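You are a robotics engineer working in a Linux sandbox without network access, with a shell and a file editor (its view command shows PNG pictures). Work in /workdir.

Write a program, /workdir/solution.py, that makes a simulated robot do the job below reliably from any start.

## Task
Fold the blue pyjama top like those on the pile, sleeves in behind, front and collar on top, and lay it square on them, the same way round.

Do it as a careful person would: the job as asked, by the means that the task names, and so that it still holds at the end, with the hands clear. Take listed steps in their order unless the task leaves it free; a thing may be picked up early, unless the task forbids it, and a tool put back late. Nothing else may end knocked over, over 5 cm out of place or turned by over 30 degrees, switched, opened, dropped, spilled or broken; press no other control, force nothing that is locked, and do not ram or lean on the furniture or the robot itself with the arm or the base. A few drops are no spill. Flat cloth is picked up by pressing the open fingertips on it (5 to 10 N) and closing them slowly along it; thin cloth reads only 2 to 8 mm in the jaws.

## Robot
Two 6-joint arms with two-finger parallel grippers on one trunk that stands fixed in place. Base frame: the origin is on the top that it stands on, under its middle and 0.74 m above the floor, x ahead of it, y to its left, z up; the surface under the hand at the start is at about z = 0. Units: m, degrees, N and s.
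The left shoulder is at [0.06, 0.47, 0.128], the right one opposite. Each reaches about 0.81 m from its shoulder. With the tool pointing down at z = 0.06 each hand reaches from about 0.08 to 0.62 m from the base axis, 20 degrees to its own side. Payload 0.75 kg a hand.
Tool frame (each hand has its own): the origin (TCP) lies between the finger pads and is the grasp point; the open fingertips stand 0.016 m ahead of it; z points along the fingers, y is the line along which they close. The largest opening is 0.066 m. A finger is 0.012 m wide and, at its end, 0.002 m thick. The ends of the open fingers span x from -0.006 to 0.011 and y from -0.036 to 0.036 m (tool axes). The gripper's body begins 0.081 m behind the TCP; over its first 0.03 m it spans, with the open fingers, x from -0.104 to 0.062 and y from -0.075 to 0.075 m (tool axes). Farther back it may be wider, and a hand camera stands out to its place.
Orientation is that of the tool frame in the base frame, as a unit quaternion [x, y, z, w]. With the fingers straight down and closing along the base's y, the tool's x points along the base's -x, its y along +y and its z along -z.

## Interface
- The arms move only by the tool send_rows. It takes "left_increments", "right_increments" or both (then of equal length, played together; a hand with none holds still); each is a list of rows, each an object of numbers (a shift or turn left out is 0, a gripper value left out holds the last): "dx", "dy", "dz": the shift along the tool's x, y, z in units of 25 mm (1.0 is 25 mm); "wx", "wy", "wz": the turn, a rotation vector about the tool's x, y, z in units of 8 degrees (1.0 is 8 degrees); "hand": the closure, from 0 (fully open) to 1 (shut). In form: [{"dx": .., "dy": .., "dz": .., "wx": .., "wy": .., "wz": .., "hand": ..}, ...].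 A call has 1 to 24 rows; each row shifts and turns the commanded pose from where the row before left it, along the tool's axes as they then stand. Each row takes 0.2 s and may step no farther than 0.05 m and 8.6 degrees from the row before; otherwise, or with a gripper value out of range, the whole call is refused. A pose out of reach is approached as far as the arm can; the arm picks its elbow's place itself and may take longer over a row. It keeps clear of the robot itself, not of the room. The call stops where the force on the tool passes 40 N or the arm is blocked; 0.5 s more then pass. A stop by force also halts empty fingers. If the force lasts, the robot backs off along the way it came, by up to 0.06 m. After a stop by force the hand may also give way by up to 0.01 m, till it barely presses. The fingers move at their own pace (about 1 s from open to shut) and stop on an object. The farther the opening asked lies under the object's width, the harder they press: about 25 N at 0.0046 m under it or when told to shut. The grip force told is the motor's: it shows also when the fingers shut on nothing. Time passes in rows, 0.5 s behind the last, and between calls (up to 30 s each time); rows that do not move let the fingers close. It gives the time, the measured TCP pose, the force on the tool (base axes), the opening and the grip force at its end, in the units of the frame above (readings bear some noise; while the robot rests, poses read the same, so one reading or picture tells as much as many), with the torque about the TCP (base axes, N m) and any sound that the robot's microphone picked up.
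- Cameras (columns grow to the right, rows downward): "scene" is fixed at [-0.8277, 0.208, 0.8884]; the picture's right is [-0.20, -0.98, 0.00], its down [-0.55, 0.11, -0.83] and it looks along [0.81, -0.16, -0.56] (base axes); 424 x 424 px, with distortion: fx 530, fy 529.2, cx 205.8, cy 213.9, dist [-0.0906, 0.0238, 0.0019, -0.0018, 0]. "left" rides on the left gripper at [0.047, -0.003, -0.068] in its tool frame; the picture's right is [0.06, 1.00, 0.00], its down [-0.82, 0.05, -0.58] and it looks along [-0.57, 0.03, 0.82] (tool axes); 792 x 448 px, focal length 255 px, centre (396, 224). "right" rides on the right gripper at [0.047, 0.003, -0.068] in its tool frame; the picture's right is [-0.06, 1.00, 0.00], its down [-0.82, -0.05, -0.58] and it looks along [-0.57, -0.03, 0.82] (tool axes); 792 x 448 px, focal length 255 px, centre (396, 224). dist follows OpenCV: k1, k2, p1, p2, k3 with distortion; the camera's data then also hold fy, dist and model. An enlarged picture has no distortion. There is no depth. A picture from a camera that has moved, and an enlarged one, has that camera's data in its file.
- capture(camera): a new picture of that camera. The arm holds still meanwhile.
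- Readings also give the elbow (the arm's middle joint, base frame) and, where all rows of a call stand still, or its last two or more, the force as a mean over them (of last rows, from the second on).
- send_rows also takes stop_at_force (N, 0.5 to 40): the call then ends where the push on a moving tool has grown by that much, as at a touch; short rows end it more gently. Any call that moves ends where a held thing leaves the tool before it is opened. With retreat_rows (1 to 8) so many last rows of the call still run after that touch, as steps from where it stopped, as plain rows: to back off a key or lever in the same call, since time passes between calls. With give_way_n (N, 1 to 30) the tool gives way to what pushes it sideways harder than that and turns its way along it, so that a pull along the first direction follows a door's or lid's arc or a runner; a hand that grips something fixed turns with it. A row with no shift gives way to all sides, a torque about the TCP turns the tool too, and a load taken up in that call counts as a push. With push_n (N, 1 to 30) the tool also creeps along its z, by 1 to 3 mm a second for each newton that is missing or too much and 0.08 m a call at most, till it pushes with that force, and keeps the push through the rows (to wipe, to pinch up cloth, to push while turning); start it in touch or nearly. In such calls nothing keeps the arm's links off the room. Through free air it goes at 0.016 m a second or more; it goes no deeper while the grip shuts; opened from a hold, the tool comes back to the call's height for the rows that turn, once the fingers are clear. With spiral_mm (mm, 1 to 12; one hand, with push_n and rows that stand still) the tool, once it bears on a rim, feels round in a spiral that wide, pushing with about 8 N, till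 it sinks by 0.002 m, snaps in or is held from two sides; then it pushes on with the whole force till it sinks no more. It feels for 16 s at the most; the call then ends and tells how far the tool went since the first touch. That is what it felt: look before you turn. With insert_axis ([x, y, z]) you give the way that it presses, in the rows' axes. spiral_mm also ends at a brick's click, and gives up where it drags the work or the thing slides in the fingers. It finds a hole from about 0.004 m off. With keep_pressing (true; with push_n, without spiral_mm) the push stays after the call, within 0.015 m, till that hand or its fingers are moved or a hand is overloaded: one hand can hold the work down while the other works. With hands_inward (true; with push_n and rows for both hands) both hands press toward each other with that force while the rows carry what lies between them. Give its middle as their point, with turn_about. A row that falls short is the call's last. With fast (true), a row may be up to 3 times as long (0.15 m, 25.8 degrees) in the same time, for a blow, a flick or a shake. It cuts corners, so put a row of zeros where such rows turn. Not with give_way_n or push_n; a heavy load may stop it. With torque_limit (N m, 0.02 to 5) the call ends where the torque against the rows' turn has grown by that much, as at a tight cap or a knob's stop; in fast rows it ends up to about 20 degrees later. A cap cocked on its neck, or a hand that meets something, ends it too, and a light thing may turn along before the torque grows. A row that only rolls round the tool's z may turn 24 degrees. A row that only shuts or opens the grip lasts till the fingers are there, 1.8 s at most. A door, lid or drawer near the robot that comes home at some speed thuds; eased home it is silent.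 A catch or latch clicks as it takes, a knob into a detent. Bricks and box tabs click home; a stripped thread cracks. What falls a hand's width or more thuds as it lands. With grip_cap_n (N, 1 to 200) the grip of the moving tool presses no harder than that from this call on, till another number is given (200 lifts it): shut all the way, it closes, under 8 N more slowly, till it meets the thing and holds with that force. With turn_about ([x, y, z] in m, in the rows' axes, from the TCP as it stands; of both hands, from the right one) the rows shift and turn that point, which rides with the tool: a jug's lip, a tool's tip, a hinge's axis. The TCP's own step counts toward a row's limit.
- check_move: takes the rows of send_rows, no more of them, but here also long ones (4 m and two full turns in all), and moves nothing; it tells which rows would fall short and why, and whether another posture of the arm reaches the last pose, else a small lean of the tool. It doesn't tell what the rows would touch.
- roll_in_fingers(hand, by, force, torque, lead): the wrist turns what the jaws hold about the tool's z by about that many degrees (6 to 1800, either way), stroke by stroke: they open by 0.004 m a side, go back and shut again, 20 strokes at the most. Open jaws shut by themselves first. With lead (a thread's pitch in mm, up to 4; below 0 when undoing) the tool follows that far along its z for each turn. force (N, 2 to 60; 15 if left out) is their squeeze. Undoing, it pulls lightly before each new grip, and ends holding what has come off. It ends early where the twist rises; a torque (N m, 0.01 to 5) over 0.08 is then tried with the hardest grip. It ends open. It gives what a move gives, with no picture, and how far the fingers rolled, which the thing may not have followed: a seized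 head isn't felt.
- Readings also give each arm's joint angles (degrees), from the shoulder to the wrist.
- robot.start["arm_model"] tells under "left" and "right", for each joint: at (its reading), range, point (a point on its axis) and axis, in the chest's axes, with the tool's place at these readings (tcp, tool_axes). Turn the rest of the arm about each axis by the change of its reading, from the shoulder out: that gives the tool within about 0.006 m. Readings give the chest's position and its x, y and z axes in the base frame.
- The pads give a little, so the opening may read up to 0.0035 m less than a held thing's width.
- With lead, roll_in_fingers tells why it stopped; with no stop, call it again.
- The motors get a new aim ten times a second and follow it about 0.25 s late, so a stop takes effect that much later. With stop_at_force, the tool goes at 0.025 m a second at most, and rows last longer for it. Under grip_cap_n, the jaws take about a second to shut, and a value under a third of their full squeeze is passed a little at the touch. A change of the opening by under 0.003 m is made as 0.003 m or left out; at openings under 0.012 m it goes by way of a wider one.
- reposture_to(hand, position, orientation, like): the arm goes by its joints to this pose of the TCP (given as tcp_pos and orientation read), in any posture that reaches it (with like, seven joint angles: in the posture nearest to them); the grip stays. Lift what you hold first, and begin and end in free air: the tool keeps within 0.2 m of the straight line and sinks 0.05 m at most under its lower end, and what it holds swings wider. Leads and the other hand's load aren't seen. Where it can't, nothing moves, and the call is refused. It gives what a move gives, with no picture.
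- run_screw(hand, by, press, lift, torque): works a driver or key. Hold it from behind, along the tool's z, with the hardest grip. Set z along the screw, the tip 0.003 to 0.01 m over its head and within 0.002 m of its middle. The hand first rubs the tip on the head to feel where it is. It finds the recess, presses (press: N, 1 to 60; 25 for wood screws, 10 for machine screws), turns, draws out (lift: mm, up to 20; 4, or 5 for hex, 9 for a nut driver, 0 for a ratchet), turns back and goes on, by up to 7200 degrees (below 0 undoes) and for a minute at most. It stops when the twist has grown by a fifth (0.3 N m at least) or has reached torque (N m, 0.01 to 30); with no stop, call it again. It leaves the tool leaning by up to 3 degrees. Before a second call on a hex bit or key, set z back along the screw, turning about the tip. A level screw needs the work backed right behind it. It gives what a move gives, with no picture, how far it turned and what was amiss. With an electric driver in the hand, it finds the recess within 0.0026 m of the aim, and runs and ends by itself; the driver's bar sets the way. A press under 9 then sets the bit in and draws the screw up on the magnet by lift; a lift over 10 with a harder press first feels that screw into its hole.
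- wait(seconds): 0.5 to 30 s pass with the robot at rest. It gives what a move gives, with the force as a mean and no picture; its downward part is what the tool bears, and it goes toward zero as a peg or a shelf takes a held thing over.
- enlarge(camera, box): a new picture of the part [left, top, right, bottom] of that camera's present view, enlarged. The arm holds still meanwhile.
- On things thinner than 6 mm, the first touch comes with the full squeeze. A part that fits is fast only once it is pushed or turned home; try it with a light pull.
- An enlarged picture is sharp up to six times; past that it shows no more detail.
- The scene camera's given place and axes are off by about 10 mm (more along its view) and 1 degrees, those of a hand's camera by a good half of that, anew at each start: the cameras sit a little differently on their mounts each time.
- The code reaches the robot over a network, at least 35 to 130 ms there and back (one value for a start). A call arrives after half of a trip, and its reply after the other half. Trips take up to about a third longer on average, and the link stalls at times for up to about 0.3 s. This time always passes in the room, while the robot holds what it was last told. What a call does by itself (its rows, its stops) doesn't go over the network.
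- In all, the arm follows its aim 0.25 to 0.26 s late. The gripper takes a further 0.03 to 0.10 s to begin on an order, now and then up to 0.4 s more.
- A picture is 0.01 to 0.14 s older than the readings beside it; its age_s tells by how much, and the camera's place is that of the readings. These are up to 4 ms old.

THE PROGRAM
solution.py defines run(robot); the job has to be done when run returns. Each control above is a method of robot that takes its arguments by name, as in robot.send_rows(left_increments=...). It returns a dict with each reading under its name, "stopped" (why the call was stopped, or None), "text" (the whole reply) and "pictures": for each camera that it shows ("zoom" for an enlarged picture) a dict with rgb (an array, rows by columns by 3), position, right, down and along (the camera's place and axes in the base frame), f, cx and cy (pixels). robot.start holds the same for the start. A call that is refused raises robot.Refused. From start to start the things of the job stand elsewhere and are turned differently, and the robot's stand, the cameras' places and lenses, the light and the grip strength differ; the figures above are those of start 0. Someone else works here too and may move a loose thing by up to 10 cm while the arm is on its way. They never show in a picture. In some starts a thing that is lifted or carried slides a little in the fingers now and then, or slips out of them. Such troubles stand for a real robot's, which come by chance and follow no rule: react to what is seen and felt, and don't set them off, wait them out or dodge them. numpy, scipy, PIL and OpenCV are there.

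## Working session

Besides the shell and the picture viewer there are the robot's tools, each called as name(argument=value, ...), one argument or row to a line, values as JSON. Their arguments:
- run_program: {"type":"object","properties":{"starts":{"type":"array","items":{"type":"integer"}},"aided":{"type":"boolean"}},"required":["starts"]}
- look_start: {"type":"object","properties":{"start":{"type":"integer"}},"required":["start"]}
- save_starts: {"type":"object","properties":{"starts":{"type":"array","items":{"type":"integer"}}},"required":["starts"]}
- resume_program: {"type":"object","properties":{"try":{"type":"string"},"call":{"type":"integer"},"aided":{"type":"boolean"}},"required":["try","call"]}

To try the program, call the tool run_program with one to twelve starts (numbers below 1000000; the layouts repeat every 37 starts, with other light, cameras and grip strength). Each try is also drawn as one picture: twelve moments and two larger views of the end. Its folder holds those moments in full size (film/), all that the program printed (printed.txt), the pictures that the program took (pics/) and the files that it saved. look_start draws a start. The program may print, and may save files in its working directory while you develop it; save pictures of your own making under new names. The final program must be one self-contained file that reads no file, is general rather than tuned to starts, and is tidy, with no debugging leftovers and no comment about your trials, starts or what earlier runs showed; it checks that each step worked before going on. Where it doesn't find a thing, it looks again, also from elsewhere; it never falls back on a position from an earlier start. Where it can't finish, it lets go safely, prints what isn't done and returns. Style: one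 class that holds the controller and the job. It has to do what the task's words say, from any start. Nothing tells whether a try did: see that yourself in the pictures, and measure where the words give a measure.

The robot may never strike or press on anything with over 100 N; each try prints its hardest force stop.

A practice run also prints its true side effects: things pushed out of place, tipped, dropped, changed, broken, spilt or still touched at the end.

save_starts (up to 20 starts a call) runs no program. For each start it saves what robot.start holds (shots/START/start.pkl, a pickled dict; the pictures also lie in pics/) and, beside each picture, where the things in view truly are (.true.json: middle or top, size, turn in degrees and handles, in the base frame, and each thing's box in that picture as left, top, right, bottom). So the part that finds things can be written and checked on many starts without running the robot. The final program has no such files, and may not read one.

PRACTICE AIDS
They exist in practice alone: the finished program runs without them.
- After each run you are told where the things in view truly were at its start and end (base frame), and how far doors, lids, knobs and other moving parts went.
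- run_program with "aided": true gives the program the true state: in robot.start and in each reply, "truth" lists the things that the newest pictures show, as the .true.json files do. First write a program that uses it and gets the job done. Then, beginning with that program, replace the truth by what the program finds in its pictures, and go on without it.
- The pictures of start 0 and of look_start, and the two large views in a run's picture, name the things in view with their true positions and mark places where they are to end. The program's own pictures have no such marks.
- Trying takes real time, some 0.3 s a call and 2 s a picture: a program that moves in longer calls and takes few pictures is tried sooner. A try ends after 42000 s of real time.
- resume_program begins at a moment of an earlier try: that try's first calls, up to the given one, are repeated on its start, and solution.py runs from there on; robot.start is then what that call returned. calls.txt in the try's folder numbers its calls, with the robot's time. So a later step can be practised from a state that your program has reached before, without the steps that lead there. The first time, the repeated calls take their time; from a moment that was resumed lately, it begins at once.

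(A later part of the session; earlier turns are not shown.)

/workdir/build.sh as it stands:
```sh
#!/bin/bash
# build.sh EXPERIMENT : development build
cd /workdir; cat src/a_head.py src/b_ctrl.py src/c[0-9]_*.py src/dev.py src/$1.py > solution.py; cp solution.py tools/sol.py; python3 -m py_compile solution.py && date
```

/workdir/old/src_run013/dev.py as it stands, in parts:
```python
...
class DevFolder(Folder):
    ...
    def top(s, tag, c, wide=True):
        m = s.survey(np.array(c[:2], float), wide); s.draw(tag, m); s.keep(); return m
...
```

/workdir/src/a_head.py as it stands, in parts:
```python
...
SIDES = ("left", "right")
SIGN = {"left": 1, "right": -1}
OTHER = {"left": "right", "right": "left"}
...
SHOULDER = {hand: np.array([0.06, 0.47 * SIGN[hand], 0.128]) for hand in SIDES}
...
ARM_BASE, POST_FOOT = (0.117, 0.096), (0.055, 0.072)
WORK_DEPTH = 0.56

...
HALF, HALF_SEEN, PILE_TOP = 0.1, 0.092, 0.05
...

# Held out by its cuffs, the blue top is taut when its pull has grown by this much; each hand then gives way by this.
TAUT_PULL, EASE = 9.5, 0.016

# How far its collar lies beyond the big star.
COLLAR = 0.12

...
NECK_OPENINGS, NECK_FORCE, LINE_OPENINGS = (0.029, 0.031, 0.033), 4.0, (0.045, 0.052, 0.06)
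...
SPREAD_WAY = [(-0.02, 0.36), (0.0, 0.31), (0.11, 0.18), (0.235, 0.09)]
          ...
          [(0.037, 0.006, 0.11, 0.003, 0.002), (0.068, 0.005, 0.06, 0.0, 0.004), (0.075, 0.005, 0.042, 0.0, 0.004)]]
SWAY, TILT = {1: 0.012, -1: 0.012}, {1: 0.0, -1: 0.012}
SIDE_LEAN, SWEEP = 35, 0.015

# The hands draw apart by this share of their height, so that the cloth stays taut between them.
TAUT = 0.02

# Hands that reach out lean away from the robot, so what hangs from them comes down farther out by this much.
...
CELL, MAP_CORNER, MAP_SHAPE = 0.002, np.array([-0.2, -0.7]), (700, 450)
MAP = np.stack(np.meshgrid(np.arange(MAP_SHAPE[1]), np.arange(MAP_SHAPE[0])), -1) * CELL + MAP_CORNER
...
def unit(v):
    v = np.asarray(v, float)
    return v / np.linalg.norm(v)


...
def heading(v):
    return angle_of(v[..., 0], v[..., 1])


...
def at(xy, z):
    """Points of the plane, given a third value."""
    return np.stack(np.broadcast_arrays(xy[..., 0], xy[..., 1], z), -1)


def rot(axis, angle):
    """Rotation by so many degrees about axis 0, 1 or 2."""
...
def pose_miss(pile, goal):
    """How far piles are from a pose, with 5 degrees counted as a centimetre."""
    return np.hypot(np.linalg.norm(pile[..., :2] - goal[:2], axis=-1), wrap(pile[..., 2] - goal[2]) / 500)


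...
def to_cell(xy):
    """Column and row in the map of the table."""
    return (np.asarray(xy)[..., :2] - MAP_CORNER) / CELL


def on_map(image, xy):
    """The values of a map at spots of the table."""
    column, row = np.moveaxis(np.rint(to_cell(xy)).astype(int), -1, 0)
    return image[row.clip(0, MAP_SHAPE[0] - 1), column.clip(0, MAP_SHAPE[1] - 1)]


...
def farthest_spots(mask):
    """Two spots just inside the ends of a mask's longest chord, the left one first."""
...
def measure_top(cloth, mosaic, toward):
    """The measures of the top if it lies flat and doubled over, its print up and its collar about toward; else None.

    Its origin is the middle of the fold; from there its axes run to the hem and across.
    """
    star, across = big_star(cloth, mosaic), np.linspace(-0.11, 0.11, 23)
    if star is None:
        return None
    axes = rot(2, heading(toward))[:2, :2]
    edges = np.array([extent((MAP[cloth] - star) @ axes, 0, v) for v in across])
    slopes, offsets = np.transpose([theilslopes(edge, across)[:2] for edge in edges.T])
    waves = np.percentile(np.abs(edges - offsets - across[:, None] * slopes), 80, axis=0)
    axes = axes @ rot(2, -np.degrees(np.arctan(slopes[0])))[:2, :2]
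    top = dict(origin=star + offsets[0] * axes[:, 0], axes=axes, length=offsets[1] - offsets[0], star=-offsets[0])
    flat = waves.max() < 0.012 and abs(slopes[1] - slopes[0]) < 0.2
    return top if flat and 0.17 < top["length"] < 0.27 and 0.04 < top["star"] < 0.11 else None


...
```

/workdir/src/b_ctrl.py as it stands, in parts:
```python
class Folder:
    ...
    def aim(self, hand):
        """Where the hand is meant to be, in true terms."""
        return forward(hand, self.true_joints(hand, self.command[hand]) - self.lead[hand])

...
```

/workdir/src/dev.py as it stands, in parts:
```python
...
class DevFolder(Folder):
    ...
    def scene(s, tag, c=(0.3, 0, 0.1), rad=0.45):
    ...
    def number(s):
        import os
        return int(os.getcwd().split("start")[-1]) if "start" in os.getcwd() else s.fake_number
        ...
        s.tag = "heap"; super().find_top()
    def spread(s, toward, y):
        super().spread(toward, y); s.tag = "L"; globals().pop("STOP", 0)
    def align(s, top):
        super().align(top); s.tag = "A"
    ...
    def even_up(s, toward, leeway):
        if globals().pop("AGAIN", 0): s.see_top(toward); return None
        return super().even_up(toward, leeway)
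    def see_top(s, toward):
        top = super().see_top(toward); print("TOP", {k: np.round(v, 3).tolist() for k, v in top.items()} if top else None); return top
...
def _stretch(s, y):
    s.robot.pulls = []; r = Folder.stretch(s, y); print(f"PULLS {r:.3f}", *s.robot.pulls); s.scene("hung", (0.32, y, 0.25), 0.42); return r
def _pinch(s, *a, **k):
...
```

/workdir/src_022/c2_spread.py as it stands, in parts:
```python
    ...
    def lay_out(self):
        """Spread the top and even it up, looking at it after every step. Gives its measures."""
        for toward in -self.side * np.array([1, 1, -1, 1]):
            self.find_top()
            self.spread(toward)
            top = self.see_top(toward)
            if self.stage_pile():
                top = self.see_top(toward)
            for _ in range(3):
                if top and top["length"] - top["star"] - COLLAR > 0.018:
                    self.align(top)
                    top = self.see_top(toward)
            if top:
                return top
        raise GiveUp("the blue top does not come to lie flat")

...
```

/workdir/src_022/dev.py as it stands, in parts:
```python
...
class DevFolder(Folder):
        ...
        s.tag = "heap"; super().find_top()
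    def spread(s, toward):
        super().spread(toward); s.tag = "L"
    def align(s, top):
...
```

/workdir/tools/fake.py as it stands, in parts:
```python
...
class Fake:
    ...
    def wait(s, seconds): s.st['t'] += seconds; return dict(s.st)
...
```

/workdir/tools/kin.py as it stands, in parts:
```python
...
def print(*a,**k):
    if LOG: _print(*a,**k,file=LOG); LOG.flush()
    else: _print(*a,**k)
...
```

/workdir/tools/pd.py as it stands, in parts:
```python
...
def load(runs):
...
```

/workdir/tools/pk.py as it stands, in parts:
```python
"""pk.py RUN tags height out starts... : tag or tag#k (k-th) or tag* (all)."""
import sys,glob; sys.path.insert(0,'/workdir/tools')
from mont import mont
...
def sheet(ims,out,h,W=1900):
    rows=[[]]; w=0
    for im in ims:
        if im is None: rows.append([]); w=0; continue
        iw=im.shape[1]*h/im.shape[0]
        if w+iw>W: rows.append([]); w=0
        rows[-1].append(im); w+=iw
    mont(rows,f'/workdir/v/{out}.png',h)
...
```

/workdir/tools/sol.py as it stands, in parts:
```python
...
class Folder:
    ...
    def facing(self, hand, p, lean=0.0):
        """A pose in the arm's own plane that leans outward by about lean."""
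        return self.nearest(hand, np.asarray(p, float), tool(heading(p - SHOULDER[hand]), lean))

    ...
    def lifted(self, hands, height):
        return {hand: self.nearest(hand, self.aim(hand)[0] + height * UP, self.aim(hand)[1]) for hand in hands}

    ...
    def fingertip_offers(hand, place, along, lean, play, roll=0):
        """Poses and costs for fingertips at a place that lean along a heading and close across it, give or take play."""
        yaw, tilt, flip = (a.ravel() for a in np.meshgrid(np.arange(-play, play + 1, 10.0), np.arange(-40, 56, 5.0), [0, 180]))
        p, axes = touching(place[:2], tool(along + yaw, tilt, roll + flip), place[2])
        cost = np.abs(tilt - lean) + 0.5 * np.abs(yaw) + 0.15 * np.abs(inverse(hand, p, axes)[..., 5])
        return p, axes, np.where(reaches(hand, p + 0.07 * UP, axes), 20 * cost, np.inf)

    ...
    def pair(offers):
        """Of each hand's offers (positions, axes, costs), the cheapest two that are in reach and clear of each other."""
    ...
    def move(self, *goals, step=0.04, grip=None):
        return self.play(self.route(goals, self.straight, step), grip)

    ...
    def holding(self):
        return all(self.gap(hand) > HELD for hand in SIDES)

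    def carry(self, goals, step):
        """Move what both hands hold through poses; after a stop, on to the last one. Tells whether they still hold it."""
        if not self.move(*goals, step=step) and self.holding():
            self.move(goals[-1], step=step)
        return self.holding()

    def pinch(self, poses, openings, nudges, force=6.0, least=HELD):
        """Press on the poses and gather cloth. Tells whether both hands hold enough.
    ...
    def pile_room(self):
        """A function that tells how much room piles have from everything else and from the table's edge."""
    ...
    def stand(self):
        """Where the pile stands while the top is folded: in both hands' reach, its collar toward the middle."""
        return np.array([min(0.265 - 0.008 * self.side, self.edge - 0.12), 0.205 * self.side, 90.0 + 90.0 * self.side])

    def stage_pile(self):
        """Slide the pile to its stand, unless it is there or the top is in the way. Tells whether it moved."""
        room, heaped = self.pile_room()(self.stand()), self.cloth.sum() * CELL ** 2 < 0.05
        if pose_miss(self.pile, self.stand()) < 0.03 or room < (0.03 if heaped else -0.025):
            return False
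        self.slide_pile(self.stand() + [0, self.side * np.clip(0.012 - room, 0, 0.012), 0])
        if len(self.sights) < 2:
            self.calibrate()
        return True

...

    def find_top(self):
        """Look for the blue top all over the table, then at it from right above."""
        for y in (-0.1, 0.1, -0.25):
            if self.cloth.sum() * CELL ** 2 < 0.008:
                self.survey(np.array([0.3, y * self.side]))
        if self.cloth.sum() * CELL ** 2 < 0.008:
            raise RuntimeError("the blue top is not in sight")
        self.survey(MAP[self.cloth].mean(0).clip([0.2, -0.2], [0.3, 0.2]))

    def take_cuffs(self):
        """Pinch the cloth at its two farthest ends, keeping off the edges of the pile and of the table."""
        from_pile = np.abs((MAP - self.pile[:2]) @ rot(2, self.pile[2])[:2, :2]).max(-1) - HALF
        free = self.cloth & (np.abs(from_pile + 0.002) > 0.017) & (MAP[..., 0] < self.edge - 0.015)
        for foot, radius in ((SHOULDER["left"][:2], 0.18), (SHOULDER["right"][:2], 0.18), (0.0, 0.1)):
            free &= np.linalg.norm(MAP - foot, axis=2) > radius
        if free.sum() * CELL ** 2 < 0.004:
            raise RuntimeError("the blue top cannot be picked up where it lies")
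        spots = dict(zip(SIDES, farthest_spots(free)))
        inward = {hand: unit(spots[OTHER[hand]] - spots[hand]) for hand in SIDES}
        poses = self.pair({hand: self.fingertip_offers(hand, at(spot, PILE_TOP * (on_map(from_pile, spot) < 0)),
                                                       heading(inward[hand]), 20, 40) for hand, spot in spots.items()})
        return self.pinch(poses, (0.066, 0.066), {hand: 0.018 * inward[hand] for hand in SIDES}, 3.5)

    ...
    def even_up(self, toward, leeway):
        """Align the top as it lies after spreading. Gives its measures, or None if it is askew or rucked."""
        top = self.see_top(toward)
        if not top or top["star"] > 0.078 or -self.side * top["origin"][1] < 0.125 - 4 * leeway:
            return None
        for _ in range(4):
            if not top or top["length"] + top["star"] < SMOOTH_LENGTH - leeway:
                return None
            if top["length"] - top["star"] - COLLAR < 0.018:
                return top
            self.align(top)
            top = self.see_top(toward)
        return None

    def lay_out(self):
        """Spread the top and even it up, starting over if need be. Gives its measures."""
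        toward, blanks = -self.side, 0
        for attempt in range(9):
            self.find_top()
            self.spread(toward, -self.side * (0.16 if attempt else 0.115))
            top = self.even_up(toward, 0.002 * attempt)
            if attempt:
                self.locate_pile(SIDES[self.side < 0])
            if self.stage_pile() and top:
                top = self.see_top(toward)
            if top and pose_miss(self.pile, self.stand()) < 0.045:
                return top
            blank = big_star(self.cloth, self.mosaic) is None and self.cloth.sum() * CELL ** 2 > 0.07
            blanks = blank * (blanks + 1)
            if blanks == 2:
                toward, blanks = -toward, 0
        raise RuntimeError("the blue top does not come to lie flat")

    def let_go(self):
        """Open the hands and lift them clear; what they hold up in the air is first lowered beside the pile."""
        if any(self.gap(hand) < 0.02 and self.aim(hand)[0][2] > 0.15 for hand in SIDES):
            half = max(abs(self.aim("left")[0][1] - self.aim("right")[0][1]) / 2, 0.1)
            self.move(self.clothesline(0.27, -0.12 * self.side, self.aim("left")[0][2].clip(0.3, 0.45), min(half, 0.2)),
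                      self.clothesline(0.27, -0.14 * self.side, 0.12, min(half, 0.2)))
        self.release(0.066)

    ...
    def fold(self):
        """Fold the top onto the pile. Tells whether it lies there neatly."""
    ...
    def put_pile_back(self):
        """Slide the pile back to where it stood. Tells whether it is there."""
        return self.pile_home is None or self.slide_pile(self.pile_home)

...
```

View /workdir/v/a.png

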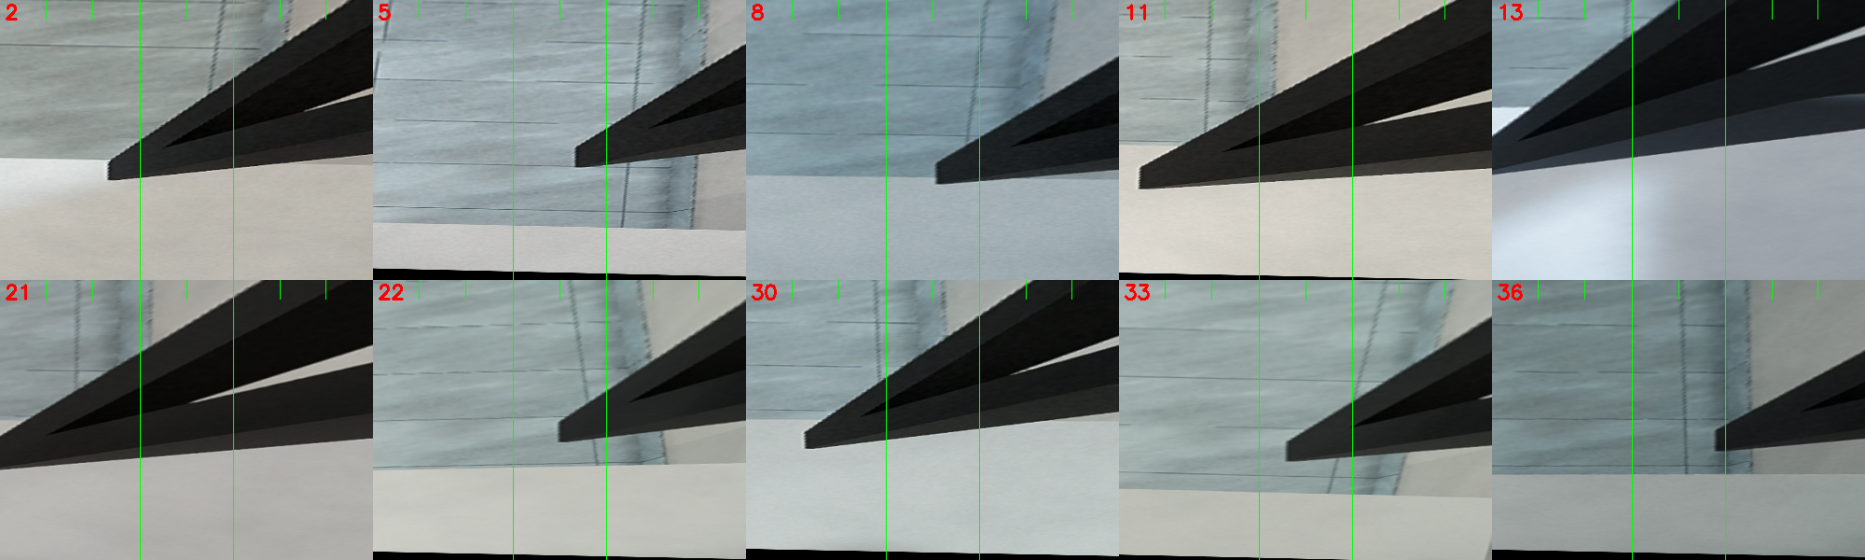

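```bash
cd /workdir && python3 - <<'E'
import re
p='src/c2_spread.py'; s=open(p).read()
a=s.index('    def take_cuffs'); b=s.index('    def see_top')
s=s[:a]+'''    def cuff_spots(self):
        """The cloth's two farthest ends, keeping off the robot and the edges of the pile and of the table."""
        from_pile = np.abs((MAP - self.pile[:2]) @ rot(2, self.pile[2])[:2, :2]).max(-1) - HALF
        free = self.cloth & (np.abs(from_pile - 0.01) > 0.03) & (MAP[..., 0] < self.edge - 0.015)
        for foot, radius in ((SHOULDER["left"][:2], 0.18), (SHOULDER["right"][:2], 0.18), (0.0, 0.1)):
            free &= np.linalg.norm(MAP - foot, axis=2) > radius
        if free.sum() * CELL ** 2 < 0.004:
            raise RuntimeError("the blue top cannot be picked up where it lies")
        return {hand: at(spot, PILE_TOP * (on_map(from_pile, spot) < 0)) for hand, spot in zip(SIDES, farthest_spots(free))}

    def take_cuffs(self, spots):
        inward = {hand: unit((spots[OTHER[hand]] - spots[hand])[:2]) for hand in SIDES}
        poses = self.pair({hand: self.fingertip_offers(hand, spots[hand], heading(inward[hand]), 20, 40) for hand in SIDES})
        return self.pinch(poses, (0.066, 0.066), {hand: 0.018 * inward[hand] for hand in SIDES}, 3.5)

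    def clothesline(self, x, y, z, half, lean=15):
        """Poses for both hands, half to either side of a point whose y counts toward the pile."""
        return {hand: self.facing(hand, [x, self.side * y + SIGN[hand] * half, z], lean) for hand in SIDES}

    def pull(self):
        """How hard the cloth and the joints' friction draw the hands together."""
        self.state = self.robot.wait(seconds=0.5)
        return -sum(SIGN[hand] * self.state[hand + "_force"][1] for hand in SIDES)

    def stretch(self, widest):
        """Lift the cloth and draw it out between the hands, no farther than it yields. Gives half their distance."""
        self.move(self.lifted(SIDES, 0.06), self.clothesline(0.3, -0.115, 0.25, 0.15, 30), step=0.042)
        for half in np.r_[0.21, 0.25, np.arange(widest, 0.27, -0.015)[::-1]]:
            self.move(self.clothesline(0.32, -0.115, min(0.42, half + 0.12), half, 40), step=0.042)
            if not self.holding() or self.pull() > TAUT_PULL:
                return half - EASE
        return widest

    def spread(self, toward):
        """Hang the top by its cuffs and lay it down doubled over beside the pile, its collar toward +x or -x."""
        hem = min(0.16, self.edge - 0.27) if toward < 0 else min(0.48, self.edge - 0.02)
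        spots, heaped = self.cuff_spots(), self.heaped()
        sleeves = [np.linalg.norm(spots[hand][:2] - MAP[self.cloth].mean(0)) for hand in SIDES[::self.side]]
        if self.take_cuffs(spots):
            half = self.stretch(HEAP_SPAN if heaped else FULL_SPAN)
            sleeve = min(HEAP_SLEEVE, 1.4 * half) if heaped else 2 * half * sleeves[0] / sum(sleeves)
            y = max(sleeve - half - BESIDE, half - WORK_WIDTH)
            way = [self.clothesline(max(hem - toward * on, 0.125), y, z, half) for on, z in SPREAD_WAY]
            outer, inner = y - half + 0.027, min(y + half, 0.085)
            way.append(self.clothesline(hem - toward * 0.22, (inner + outer) / 2, 0.09, (inner - outer) / 2))
            if self.holding() and self.carry(way[:1], 0.04):
                self.carry(way[1:], 0.035)
        self.let_go()

'''+s[b:]
s=s.replace('''        room, heaped = self.pile_room()(self.stand()), self.cloth.sum() * CELL ** 2 < 0.05
        if pose_miss(self.pile, self.stand()) < 0.03 or room < (0.03 if heaped else -0.025):''','''        room = self.pile_room()(self.stand())
        if pose_miss(self.pile, self.stand()) < 0.03 or room < (0.03 if self.heaped() else -0.025):''')
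s=s.replace('''    def find_top(self):''','''    def heaped(self):
        return self.cloth.sum() * CELL ** 2 < 0.05

    def find_top(self):''')
s=s.replace("self.spread(toward, -self.side * (0.16 if attempt else 0.115))","self.spread(toward)")
s=s.replace('''top["star"] > 0.078 or -self.side * top["origin"][1] < 0.125 - 4 * leeway:''','''top["star"] > 0.085 or abs(self.side * top["origin"][1] + BESIDE) > 0.075 + 3 * leeway:''')
s=s.replace("self.clothesline(0.27, -0.12 * self.side,","self.clothesline(0.27, -0.12,").replace("self.clothesline(0.27, -0.14 * self.side,","self.clothesline(0.27, -0.14,")
open(p,'w').write(s)
p='src/a_head.py'; s=open(p).read()
s=s.replace('''# Held out by its cuffs, the blue top is taut when its pull has grown by this much; each hand then gives way by this.
TAUT_PULL, EASE = 9.5, 0.016

# How far its collar lies beyond the big star.
COLLAR = 0.12''','''# Held out by its cuffs, the blue top is stretched when the hands feel this pull; each then gives way by this much.
TAUT_PULL, EASE = 11.0, 0.028

# Half its span from cuff to cuff. Taken from a heap, less is left between the hands, and this much on the longer side.
FULL_SPAN, HEAP_SPAN, HEAP_SLEEVE = 0.42, 0.347, 0.4

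# How far off the robot's middle it is laid out, and how far its collar lies beyond the big star.
BESIDE, COLLAR = 0.17, 0.105''')
s=s.replace("WORK_DEPTH = 0.56","WORK_DEPTH, WORK_WIDTH = 0.56, 0.63")
s=s.replace('''SWAY, TILT = {1: 0.012, -1: 0.012}, {1: 0.0, -1: 0.012}
SIDE_LEAN, SWEEP = 35, 0.015
''','''SIDE_LEAN, SWEEP = 35, 0.015

# While it hangs, it is held this much farther toward the collar, and its folded end this much higher, by the pile's side.
SWAY, TILT = {1: 0.024, -1: 0.024}, {1: 0.008, -1: 0.02}
''')
s=s.replace('''0.17 < top["length"] < 0.27 and 0.04 < top["star"] < 0.11''','''0.17 < top["length"] < 0.29 and 0.02 < top["star"] < 0.115''')
open(p,'w').write(s)
p='src/dev.py'; s=open(p).read()
s=s.replace('''    def spread(s, toward, y):
        super().spread(toward, y); s.tag = "L"; globals().pop("STOP", 0)''','''    def spread(s, toward):
        super().spread(toward); s.tag = "L"''')
s=s.replace('''        if globals().pop("AGAIN", 0): s.see_top(toward); return None
        return super().even_up(toward, leeway)''','''        if globals().get("AGAIN", 0):
            globals()["AGAIN"] -= 1; top = s.see_top(toward); keep = NECK_OPENINGS
            if top and globals().pop("RUCK", 0): globals()["NECK_OPENINGS"] = (0.043,) * 3; s.align(top); s.see_top(toward); globals()["NECK_OPENINGS"] = keep
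            return None
        return super().even_up(toward, leeway)''')
s=s.replace('''s.scene("hung", (0.32, y, 0.25), 0.42)''','''s.scene("hung", (0.32, -0.115 * s.side, 0.25), 0.42)''')
open(p,'w').write(s)
E
cat tools/t12.py; cat > /tmp/m.py <<'E'
import re,glob,sys,pickle; sys.path.insert(0,'/workdir/tools')
from sol import *
from pk import sheet
ims=[]
for d in sorted(glob.glob('/workdir/runs/05[123]_start*')):
    for f in sorted(glob.glob(d+'/s*_L.jpg'))[1:]:
        n=f.split('/s')[-1][:3]; k=pickle.load(open(glob.glob(f'{d}/k{n}_*')[0],'rb'))
        t=measure_top(k['cloth'],k['mosaic'].astype('f4')/180,np.array([-k['side'],0.]))
        if t and t['star']<0.085 and t['star']+t['length']>0.276:
            im=cv2.imread(f)[30:330,40:560].copy(); cv2.putText(im,f"{d[-3:]} {n} {t['origin'][1]:.2f} {t['length']:.3f} {t['star']:.3f}",(3,18),0,0.6,(0,0,255),2); ims.append(im)
sheet(ims,'a',215)
E
./build.sh e26; python3 /tmp/m.py
```

```text
"""Dry run of spread, align, fold and tuck for reach. env V verbose, VAR variant index"""
import sys,os,time; sys.path.insert(0,'/workdir/tools')
from fake import *; from tr import truth
import cv2; from sol import *
os.makedirs('/tmp/w',exist_ok=True); os.chdir('/tmp/w'); rnd=np.random.default_rng(int(os.environ.get('SEED',1)))
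if os.environ.get('VAR'): sol.__dict__.update(sol.VARS[int(os.environ['VAR'])])
for k in [int(a) for a in sys.argv[1:]] or range(37):
    r=Fake(k); f=sol.DevFolder(r); L=[]; sol.print=lambda *a,**k:L.append(' '.join(map(str,a))); T=truth(k); f.scene=f.both=f.keep=lambda *a:None; f.save=lambda *a:None; f.white={h:np.full(3,200,"f4") for h in SIDES}
    f.side=1 if T['pink']['centre'][1]>0 else -1; f.edge=min(.56,{5:.37,33:.362,22:.42,4:.416}.get(k,.5)) if f.side>0 else .56
    f.pile=np.r_[T['pink']['centre'][:2],T['pink']['yaw']]
    m=np.zeros(sol.MAP_SHAPE,'u1'); c=np.array(T['blue']['own_corners'])[:2,:2]; cv2.line(m,*[tuple(to_cell(p).astype(int).tolist()) for p in c],1,15); f.cloth=m>0
    f.travel({h:f.home(h) for h in sol.SIDES}); y=-.115*f.side; toward=-f.side*(-1 if os.environ.get('FLIP') else 1); stage='survey'; t0=time.time()
    try:
        for centre in (np.array([.3,-.08*f.side]),MAP[f.cloth].mean(0).clip([.2,-.2],[.3,.2]),np.array([.3,y])):
            for inner in SIDES: f.settle_at({h:f.overlook(h,centre+np.array([0,SIGN[h]*(.08 if h==inner else .31)])) for h in SIDES})
        stage='spread'
        f.spread(toward,float(os.environ.get('Y',-.115))*f.side); f.pile=f.stand()+rnd.uniform(-1,1,3)*[.02,.02,10]; x=(0.25 if toward>0 else min(.41,f.edge-.0)); stage='align'
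        a=(0 if toward>0 else 180)+rnd.uniform(-5,5); top=dict(origin=np.array([x+rnd.uniform(-.02,.02),y-f.side*rnd.uniform(.035,.06)]),axes=rot(2,a)[:2,:2],length=.232,star=.06)
        f.travel({h:f.home(h) for h in sol.SIDES}); f.align(top); stage='fold'
        top['origin']=top['origin']+.032*top['axes'][:,0]; top["length"]=.2; top["star"]=.088
        f.travel({h:f.home(h) for h in sol.SIDES}); f.fold_onto_pile(top); stage='look'; h=SIDES[f.side<0]; o=f.overhead(h,at(f.pile,.07),.42)
        for sd in range(4):
            for pl in (-.07,.07):
                f.settle_at({h:o,OTHER[h]:f.aside(OTHER[h])})
                try: f.tuck(sd,pl,.125,.1,.058)
                except sol.GiveUp as e: L.append(f'!! tuck {sd} {pl}')
        if hasattr(sol,'pat'): sol.pat(f)
        stage='ok'
    except sol.GiveUp as e: stage+=repr(e)
    if os.environ.get("V"): print(*L,sep="\n")
    print(k,f.side,stage,f.pile,'t',round(r.st['t']),'cpu',round(time.time()-t0),[l for l in L if '!!' in l][:5],sorted(r.warn)[:1])
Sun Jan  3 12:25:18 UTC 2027
```

View /workdir/v/a.png

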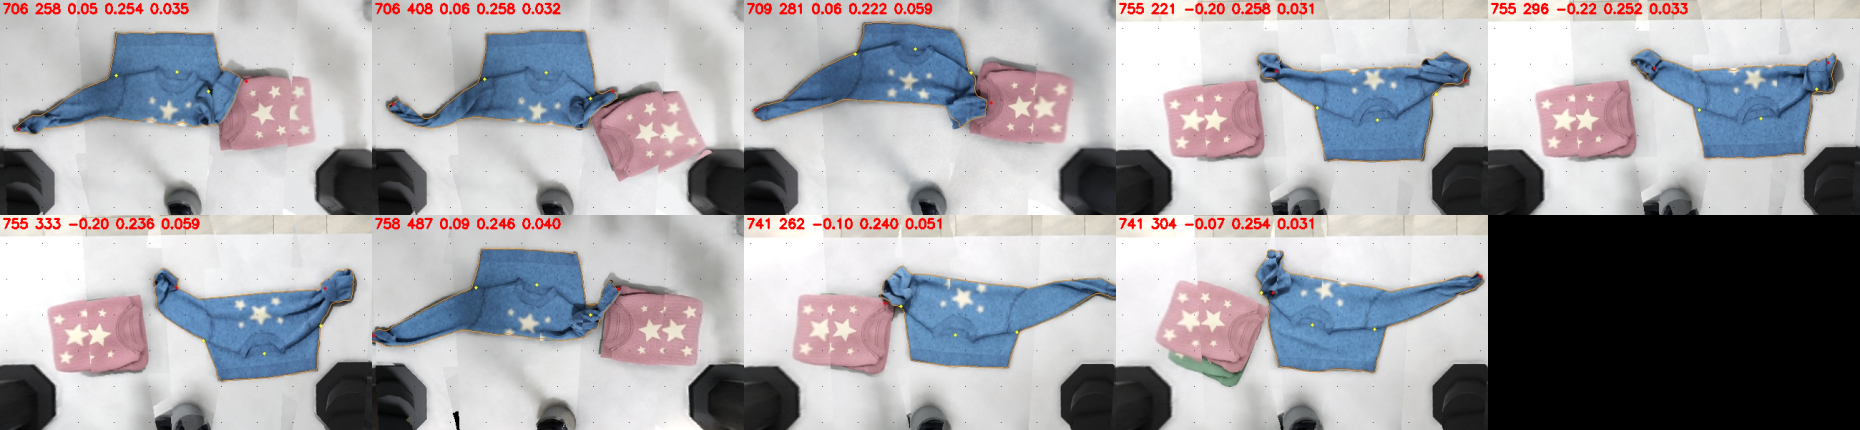

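```bash
cd /workdir && python3 - <<'E'
p='tools/t12.py'; s=open(p).read()
s=s.replace("f.spread(toward,float(os.environ.get('Y',-.115))*f.side); ","f.spread(toward); f.pile=f.stand(); m[:]=0; xf=.25 if toward>0 else min(.39,f.edge-.03); cv2.line(m,*[tuple(to_cell(np.array(p)).astype(int).tolist()) for p in ([xf,.1*f.side],[xf,-.6*f.side])],1,30); cv2.circle(m,tuple(to_cell(np.array([xf+toward*.1,-.15*f.side])).astype(int).tolist()),65,1,-1); f.cloth=m>0; f.pull=lambda:20*(abs(f.aim('left')[0][1]-f.aim('right')[0][1])>float(os.environ.get('SPAN',.74))); stage='respread'; f.spread(toward); ")
open(p,'w').write(s)
E
cat > src/e26.py <<'E'
PLAN = {777 + 9: dict(AGAIN=1, RUCK=1), 777 + 18: dict(AGAIN=1, RUCK=1), 777 + 33: dict(AGAIN=1), 777 + 3: dict(AGAIN=2)}
def experiment(f):
    o = PLAN.get(f.number(), {}); globals().update(o); print(o); open("variant.txt", "w").write(str(o)); f.tag = "heap"
    try:
        print("NEAT", f.fold())
    except GiveUp:
        print(traceback.format_exc()); f.let_go()
    print("BACK", f.put_pile_back()); f.finish(False)
E
./build.sh e26; time python3 tools/t12.py 0 1 5 33 6 11 2>&1 | cut -c1-300
```

```text
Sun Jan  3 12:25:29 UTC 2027
0 -1 ok [ 0.273 -0.187 -7.117] t 239 cpu 5 [] []
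1 1 ok [  0.27    0.201 180.992] t 244 cpu 4 [] []
5 1 ok [  0.243   0.217 176.064] t 243 cpu 4 [] []
33 1 ok [  0.23    0.195 185.007] t 245 cpu 4 [] []
6 -1 ok [ 0.291 -0.196  0.825] t 241 cpu 4 [] []
11 1 ok [  0.258   0.19  182.47 ] t 245 cpu 4 [] []
real	0m26.758s
user	0m25.515s
sys	0m1.425s
```

run_program(
  starts=[779,780,781,783,786,787,788,793,795,799,810,804],
  aided=true,
)

```text
start 779: the program ran to its end; ended at 367 s after 286 calls; force stops 0; side effects: none; picture: runs/054_start779/film.png
truly, at the start (base frame, m): blue pyjama top middle [0.185, -0.13, 0.028], its own corners (two of the hem, then the upper outer ends) [[0.204, -0.223, 0.004], [0.101, -0.04, 0.002], [0.187, -0.112, 0.001], [0.205, -0.117, 0.001]], the middle of its top edge [0.109, -0.13, 0.002], 15% lying open; folded pink pyjama top middle [0.228, 0.276, 0.039], turned 74.0 degrees; folded green pyjama top middle [0.215, 0.268, 0.013], turned 71.0 degrees
truly, at the end (base frame, m): blue pyjama top middle [0.26, 0.256, 0.065], its own corners (two of the hem, then the upper outer ends) [[0.275, 0.185, 0.055], [0.307, 0.317, 0.057], [0.208, 0.337, 0.053], [0.141, 0.218, 0.053]], the middle of its top edge [0.15, 0.303, 0.059], 25% lying open; folded pink pyjama top middle [0.245, 0.265, 0.039], turned 74.0 degrees; folded green pyjama top middle [0.239, 0.259, 0.013], turned 73.0 degrees
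truly, parts that move: dial turns from 0 (shut) to 355 (open) degrees: 0 at the start, 0 to 0 on the way, 0 at the end

start 780: the program ran to its end; ended at 542 s after 468 calls; force stops 0; side effects: none; picture: runs/054_start780/film.png
truly, at the start (base frame, m): blue pyjama top middle [0.177, 0.206, 0.028], its own corners (two of the hem, then the upper outer ends) [[0.148, 0.297, 0.004], [0.272, 0.127, 0.002], [0.178, 0.188, 0.001], [0.159, 0.191, 0.001]], the middle of its top edge [0.253, 0.215, 0.002], 15% lying open; dial middle [0.548, -0.54, 0.048], turned to 0.0 degrees (shut 0.0, open 355.0); kitchen timer middle [0.548, -0.54, 0.017], turned -105.0 degrees; folded pink pyjama top middle [0.23, -0.298, 0.039], turned -103.0 degrees; folded green pyjama top middle [0.242, -0.288, 0.013], turned -105.0 degrees
truly, at the end (base frame, m): blue pyjama top middle [0.341, 0.448, 0.025], its own corners (two of the hem, then the upper outer ends) [[0.285, 0.527, 0.038], [0.266, 0.221, 0.02], [0.344, 0.507, 0.001], [0.402, 0.396, 0.001]], the middle of its top edge [0.371, 0.454, 0.003], 22% lying open; dial middle [0.548, -0.54, 0.048], turned to 0.0 degrees (shut 0.0, open 355.0); kitchen timer middle [0.548, -0.54, 0.017], turned -105.0 degrees; folded pink pyjama top middle [0.223, -0.312, 0.039], turned -104.0 degrees; folded green pyjama top middle [0.228, -0.305, 0.013], turned -108.0 degrees
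truly, parts that move: dial turns from 0 (shut) to 355 (open) degrees: 0 at the start, 0 to 0 on the way, 0 at the end

start 781: the program ran to its end; ended at 336 s after 269 calls; force stops 0; side effects: none; picture: runs/054_start781/film.png
truly, at the start (base frame, m): blue pyjama top middle [0.194, -0.155, 0.028], its own corners (two of the hem, then the upper outer ends) [[0.165, -0.246, 0.004], [0.163, -0.036, 0.002], [0.203, -0.14, 0.001], [0.217, -0.154, 0.001]], the middle of its top edge [0.127, -0.119, 0.002], 15% lying open; folded pink pyjama top middle [0.132, 0.214, 0.039], turned 82.0 degrees
truly, at the end (base frame, m): blue pyjama top middle [0.152, 0.214, 0.068], its own corners (two of the hem, then the upper outer ends) [[0.117, 0.133, 0.056], [0.177, 0.226, 0.061], [0.107, 0.297, 0.055], [0.076, 0.159, 0.056]], the middle of its top edge [0.064, 0.236, 0.058], 22% lying open
truly, parts that move: dial turns from 0 (shut) to 355 (open) degrees: 0 at the start, 0 to 0 on the way, 0 at the end

start 783: the program ran to its end; ended at 824 s after 612 calls; force stops 0; side effects: none; picture: runs/054_start783/film.png
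truly, at the start (base frame, m): blue pyjama top middle [0.189, 0.23, 0.028], its own corners (two of the hem, then the upper outer ends) [[0.187, 0.326, 0.004], [0.256, 0.128, 0.002], [0.185, 0.214, 0.001], [0.167, 0.222, 0.001]], the middle of its top edge [0.264, 0.218, 0.002], 15% lying open; dial middle [0.548, -0.54, 0.048], turned to 0.0 degrees (shut 0.0, open 355.0); kitchen timer middle [0.548, -0.54, 0.017], turned -105.0 degrees; folded pink pyjama top middle [0.235, -0.254, 0.039], turned -58.0 degrees; folded green pyjama top middle [0.23, -0.235, 0.013], turned -61.0 degrees
truly, at the end (base frame, m): blue pyjama top middle [0.24, -0.265, 0.067], its own corners (two of the hem, then the upper outer ends) [[0.267, -0.251, 0.053], [0.251, -0.336, 0.06], [0.331, -0.271, 0.053], [0.269, -0.193, 0.054]], the middle of its top edge [0.331, -0.194, 0.049], 22% lying open; dial middle [0.548, -0.54, 0.048], turned to 0.0 degrees (shut 0.0, open 355.0); kitchen timer middle [0.548, -0.54, 0.017], turned -105.0 degrees; folded pink pyjama top middle [0.252, -0.264, 0.039], turned -59.0 degrees; folded green pyjama top middle [0.249, -0.248, 0.013], turned -62.0 degrees
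truly, parts that move: dial turns from 0 (shut) to 355 (open) degrees: 0 at the start, 0 to 0 on the way, 0 at the end

start 786: the program ran to its end; ended at 421 s after 344 calls; force stops 0; side effects: none; picture: runs/054_start786/film.png
truly, at the start (base frame, m): blue pyjama top middle [0.273, -0.069, 0.028], its own corners (two of the hem, then the upper outer ends) [[0.263, -0.164, 0.004], [0.219, 0.041, 0.002], [0.279, -0.053, 0.001], [0.296, -0.063, 0.001]], the middle of its top edge [0.2, -0.048, 0.002], 16% lying open; folded pink pyjama top middle [0.197, 0.237, 0.039], turned 111.0 degrees; folded green pyjama top middle [0.208, 0.217, 0.013], turned 108.0 degrees
truly, at the end (base frame, m): blue pyjama top middle [0.21, 0.241, 0.066], its own corners (two of the hem, then the upper outer ends) [[0.177, 0.171, 0.055], [0.19, 0.244, 0.069], [0.158, 0.299, 0.053], [0.128, 0.146, 0.046]], the middle of its top edge [0.105, 0.23, 0.05], 24% lying open; folded pink pyjama top middle [0.208, 0.246, 0.039], turned 109.0 degrees

start 787: the program ran to its end; ended at 469 s after 391 calls; force stops 0; side effects: none; picture: runs/054_start787/film.png
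truly, at the start (base frame, m): blue pyjama top middle [0.174, 0.05, 0.028], its own corners (two of the hem, then the upper outer ends) [[0.204, 0.141, 0.004], [0.205, -0.069, 0.002], [0.165, 0.035, 0.001], [0.151, 0.049, 0.001]], the middle of its top edge [0.241, 0.014, 0.002], 16% lying open; dial middle [0.548, -0.64, 0.048], turned to 0.0 degrees (shut 0.0, open 355.0); kitchen timer middle [0.548, -0.64, 0.017], turned -105.0 degrees; folded pink pyjama top middle [0.206, -0.266, 0.039], turned -61.0 degrees
truly, at the end (base frame, m): blue pyjama top middle [0.189, -0.274, 0.066], its own corners (two of the hem, then the upper outer ends) [[0.209, -0.199, 0.053], [0.139, -0.3, 0.055], [0.255, -0.286, 0.065], [0.232, -0.151, 0.049]], the middle of its top edge [0.293, -0.235, 0.061], 22% lying open; dial middle [0.548, -0.64, 0.048], turned to 0.0 degrees (shut 0.0, open 355.0); kitchen timer middle [0.548, -0.64, 0.017], turned -105.0 degrees; folded pink pyjama top middle [0.19, -0.277, 0.039], turned -50.0 degrees
truly, parts that move: dial turns from 0 (shut) to 355 (open) degrees: 0 at the start, 0 to 0 on the way, 0 at the end

start 788: the program ran to its end; ended at 370 s after 300 calls; force stops 0; side effects: none; picture: runs/054_start788/film.png
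truly, at the start (base frame, m): blue pyjama top middle [0.237, 0.094, 0.028], its own corners (two of the hem, then the upper outer ends) [[0.217, 0.0, 0.004], [0.195, 0.209, 0.002], [0.245, 0.109, 0.001], [0.26, 0.097, 0.001]], the middle of its top edge [0.167, 0.123, 0.002], 16% lying open; folded pink pyjama top middle [0.295, 0.447, 0.039], turned 77.0 degrees; folded green pyjama top middle [0.283, 0.438, 0.013], turned 74.0 degrees
truly, at the end (base frame, m): blue pyjama top middle [0.302, 0.442, 0.066], its own corners (two of the hem, then the upper outer ends) [[0.279, 0.426, 0.056], [0.357, 0.482, 0.053], [0.234, 0.517, 0.053], [0.196, 0.39, 0.053]], the middle of its top edge [0.189, 0.463, 0.056], 24% lying open; folded pink pyjama top middle [0.286, 0.452, 0.039], turned 85.0 degrees; folded green pyjama top middle [0.285, 0.445, 0.013], turned 86.0 degrees
truly, parts that move: dial turns from 0 (shut) to 355 (open) degrees: 0 at the start, 0 to 0 on the way, 0 at the end

start 793: the program ran to its end; ended at 348 s after 280 calls; force stops 0; side effects: none; picture: runs/054_start793/film.png
truly, at the start (base frame, m): blue pyjama top middle [0.157, 0.157, 0.028], its own corners (two of the hem, then the upper outer ends) [[0.205, 0.239, 0.004], [0.162, 0.034, 0.002], [0.145, 0.144, 0.001], [0.134, 0.16, 0.001]], the middle of its top edge [0.215, 0.107, 0.002], 16% lying open; dial middle [0.548, -0.54, 0.048], turned to 0.0 degrees (shut 0.0, open 355.0); kitchen timer middle [0.548, -0.54, 0.017], turned -105.0 degrees; folded pink pyjama top middle [0.234, -0.289, 0.039], turned -92.0 degrees; folded green pyjama top middle [0.24, -0.276, 0.013], turned -95.0 degrees
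truly, at the end (base frame, m): blue pyjama top middle [0.235, -0.288, 0.07], its own corners (two of the hem, then the upper outer ends) [[0.22, -0.26, 0.054], [0.183, -0.306, 0.054], [0.309, -0.349, 0.053], [0.315, -0.271, 0.053]], the middle of its top edge [0.344, -0.285, 0.054], 20% lying open; dial middle [0.548, -0.54, 0.048], turned to 0.0 degrees (shut 0.0, open 355.0); folded pink pyjama top middle [0.252, -0.291, 0.039], turned -92.0 degrees; kitchen timer middle [0.548, -0.54, 0.017], turned -105.0 degrees; folded green pyjama top middle [0.251, -0.283, 0.013], turned -93.0 degrees
truly, parts that move: dial turns from 0 (shut) to 355 (open) degrees: 0 at the start, 0 to 0 on the way, 0 at the end

start 795: the program ran to its end; ended at 458 s after 374 calls; force stops 0; side effects: none; picture: runs/054_start795/film.png
truly, at the start (base frame, m): blue pyjama top middle [0.151, 0.181, 0.028], its own corners (two of the hem, then the upper outer ends) [[0.16, 0.276, 0.004], [0.206, 0.072, 0.002], [0.145, 0.165, 0.001], [0.128, 0.175, 0.001]], the middle of its top edge [0.224, 0.16, 0.002], 15% lying open; dial middle [0.548, -0.54, 0.048], turned to 0.0 degrees (shut 0.0, open 355.0); kitchen timer middle [0.548, -0.54, 0.017], turned -105.0 degrees; folded pink pyjama top middle [0.138, -0.242, 0.039], turned -75.0 degrees; folded green pyjama top middle [0.129, -0.223, 0.013], turned -78.0 degrees
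truly, at the end (base frame, m): blue pyjama top middle [0.126, -0.233, 0.07], its own corners (two of the hem, then the upper outer ends) [[0.158, -0.179, 0.053], [0.163, -0.242, 0.073], [0.167, -0.294, 0.055], [0.197, -0.143, 0.053]], the middle of its top edge [0.226, -0.214, 0.069], 22% lying open; dial middle [0.548, -0.54, 0.048], turned to 0.0 degrees (shut 0.0, open 355.0); kitchen timer middle [0.548, -0.54, 0.017], turned -105.0 degrees
truly, parts that move: dial turns from 0 (shut) to 355 (open) degrees: 0 at the start, 0 to 0 on the way, 0 at the end

start 799: the program ran to its end; ended at 331 s after 266 calls; force stops 0; side effects: none; picture: runs/054_start799/film.png
truly, at the start (base frame, m): blue pyjama top middle [0.153, -0.102, 0.028], its own corners (two of the hem, then the upper outer ends) [[0.118, -0.191, 0.004], [0.129, 0.018, 0.002], [0.163, -0.088, 0.001], [0.176, -0.102, 0.001]], the middle of its top edge [0.088, -0.062, 0.002], 16% lying open; folded pink pyjama top middle [0.156, 0.224, 0.039], turned 109.0 degrees; folded green pyjama top middle [0.166, 0.205, 0.013], turned 106.0 degrees
truly, at the end (base frame, m): blue pyjama top middle [0.186, 0.228, 0.067], its own corners (two of the hem, then the upper outer ends) [[0.182, 0.198, 0.056], [0.203, 0.271, 0.056], [0.108, 0.275, 0.061], [0.107, 0.138, 0.053]], the middle of its top edge [0.084, 0.205, 0.059], 23% lying open

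start 810: the program ran to its end; ended at 526 s after 425 calls; force stops 0; side effects: none; picture: runs/054_start810/film.png
truly, at the start (base frame, m): blue pyjama top middle [0.142, -0.128, 0.028], its own corners (two of the hem, then the upper outer ends) [[0.104, -0.216, 0.004], [0.122, -0.007, 0.002], [0.152, -0.114, 0.001], [0.165, -0.129, 0.001]], the middle of its top edge [0.079, -0.086, 0.002], 15% lying open
truly, at the end (base frame, m): blue pyjama top middle [0.255, -0.161, 0.015], its own corners (two of the hem, then the upper outer ends) [[0.281, -0.36, 0.001], [0.156, 0.069, 0.007], [0.216, -0.035, 0.008], [0.276, -0.319, 0.033]], the middle of its top edge [0.236, -0.204, 0.013], 31% lying open
truly, parts that move: dial turns from 0 (shut) to 355 (open) degrees: 0 at the start, 0 to 0 on the way, 0 at the end

start 804: the program ran to its end; ended at 353 s after 287 calls; force stops 0; side effects: none; picture: runs/054_start804/film.png
truly, at the start (base frame, m): blue pyjama top middle [0.299, -0.121, 0.028], its own corners (two of the hem, then the upper outer ends) [[0.277, -0.214, 0.004], [0.259, -0.005, 0.002], [0.307, -0.106, 0.001], [0.322, -0.118, 0.001]], the middle of its top edge [0.229, -0.09, 0.002], 16% lying open; folded pink pyjama top middle [0.145, 0.207, 0.039], turned 60.0 degrees; folded green pyjama top middle [0.129, 0.203, 0.013], turned 57.0 degrees
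truly, at the end (base frame, m): blue pyjama top middle [0.16, 0.201, 0.066], its own corners (two of the hem, then the upper outer ends) [[0.145, 0.135, 0.055], [0.18, 0.207, 0.059], [0.127, 0.301, 0.053], [0.042, 0.188, 0.053]], the middle of its top edge [0.067, 0.269, 0.054], 24% lying open
truly, parts that move: dial turns from 0 (shut) to 355 (open) degrees: 0 at the start, 0 to 0 on the way, 0 at the end
```

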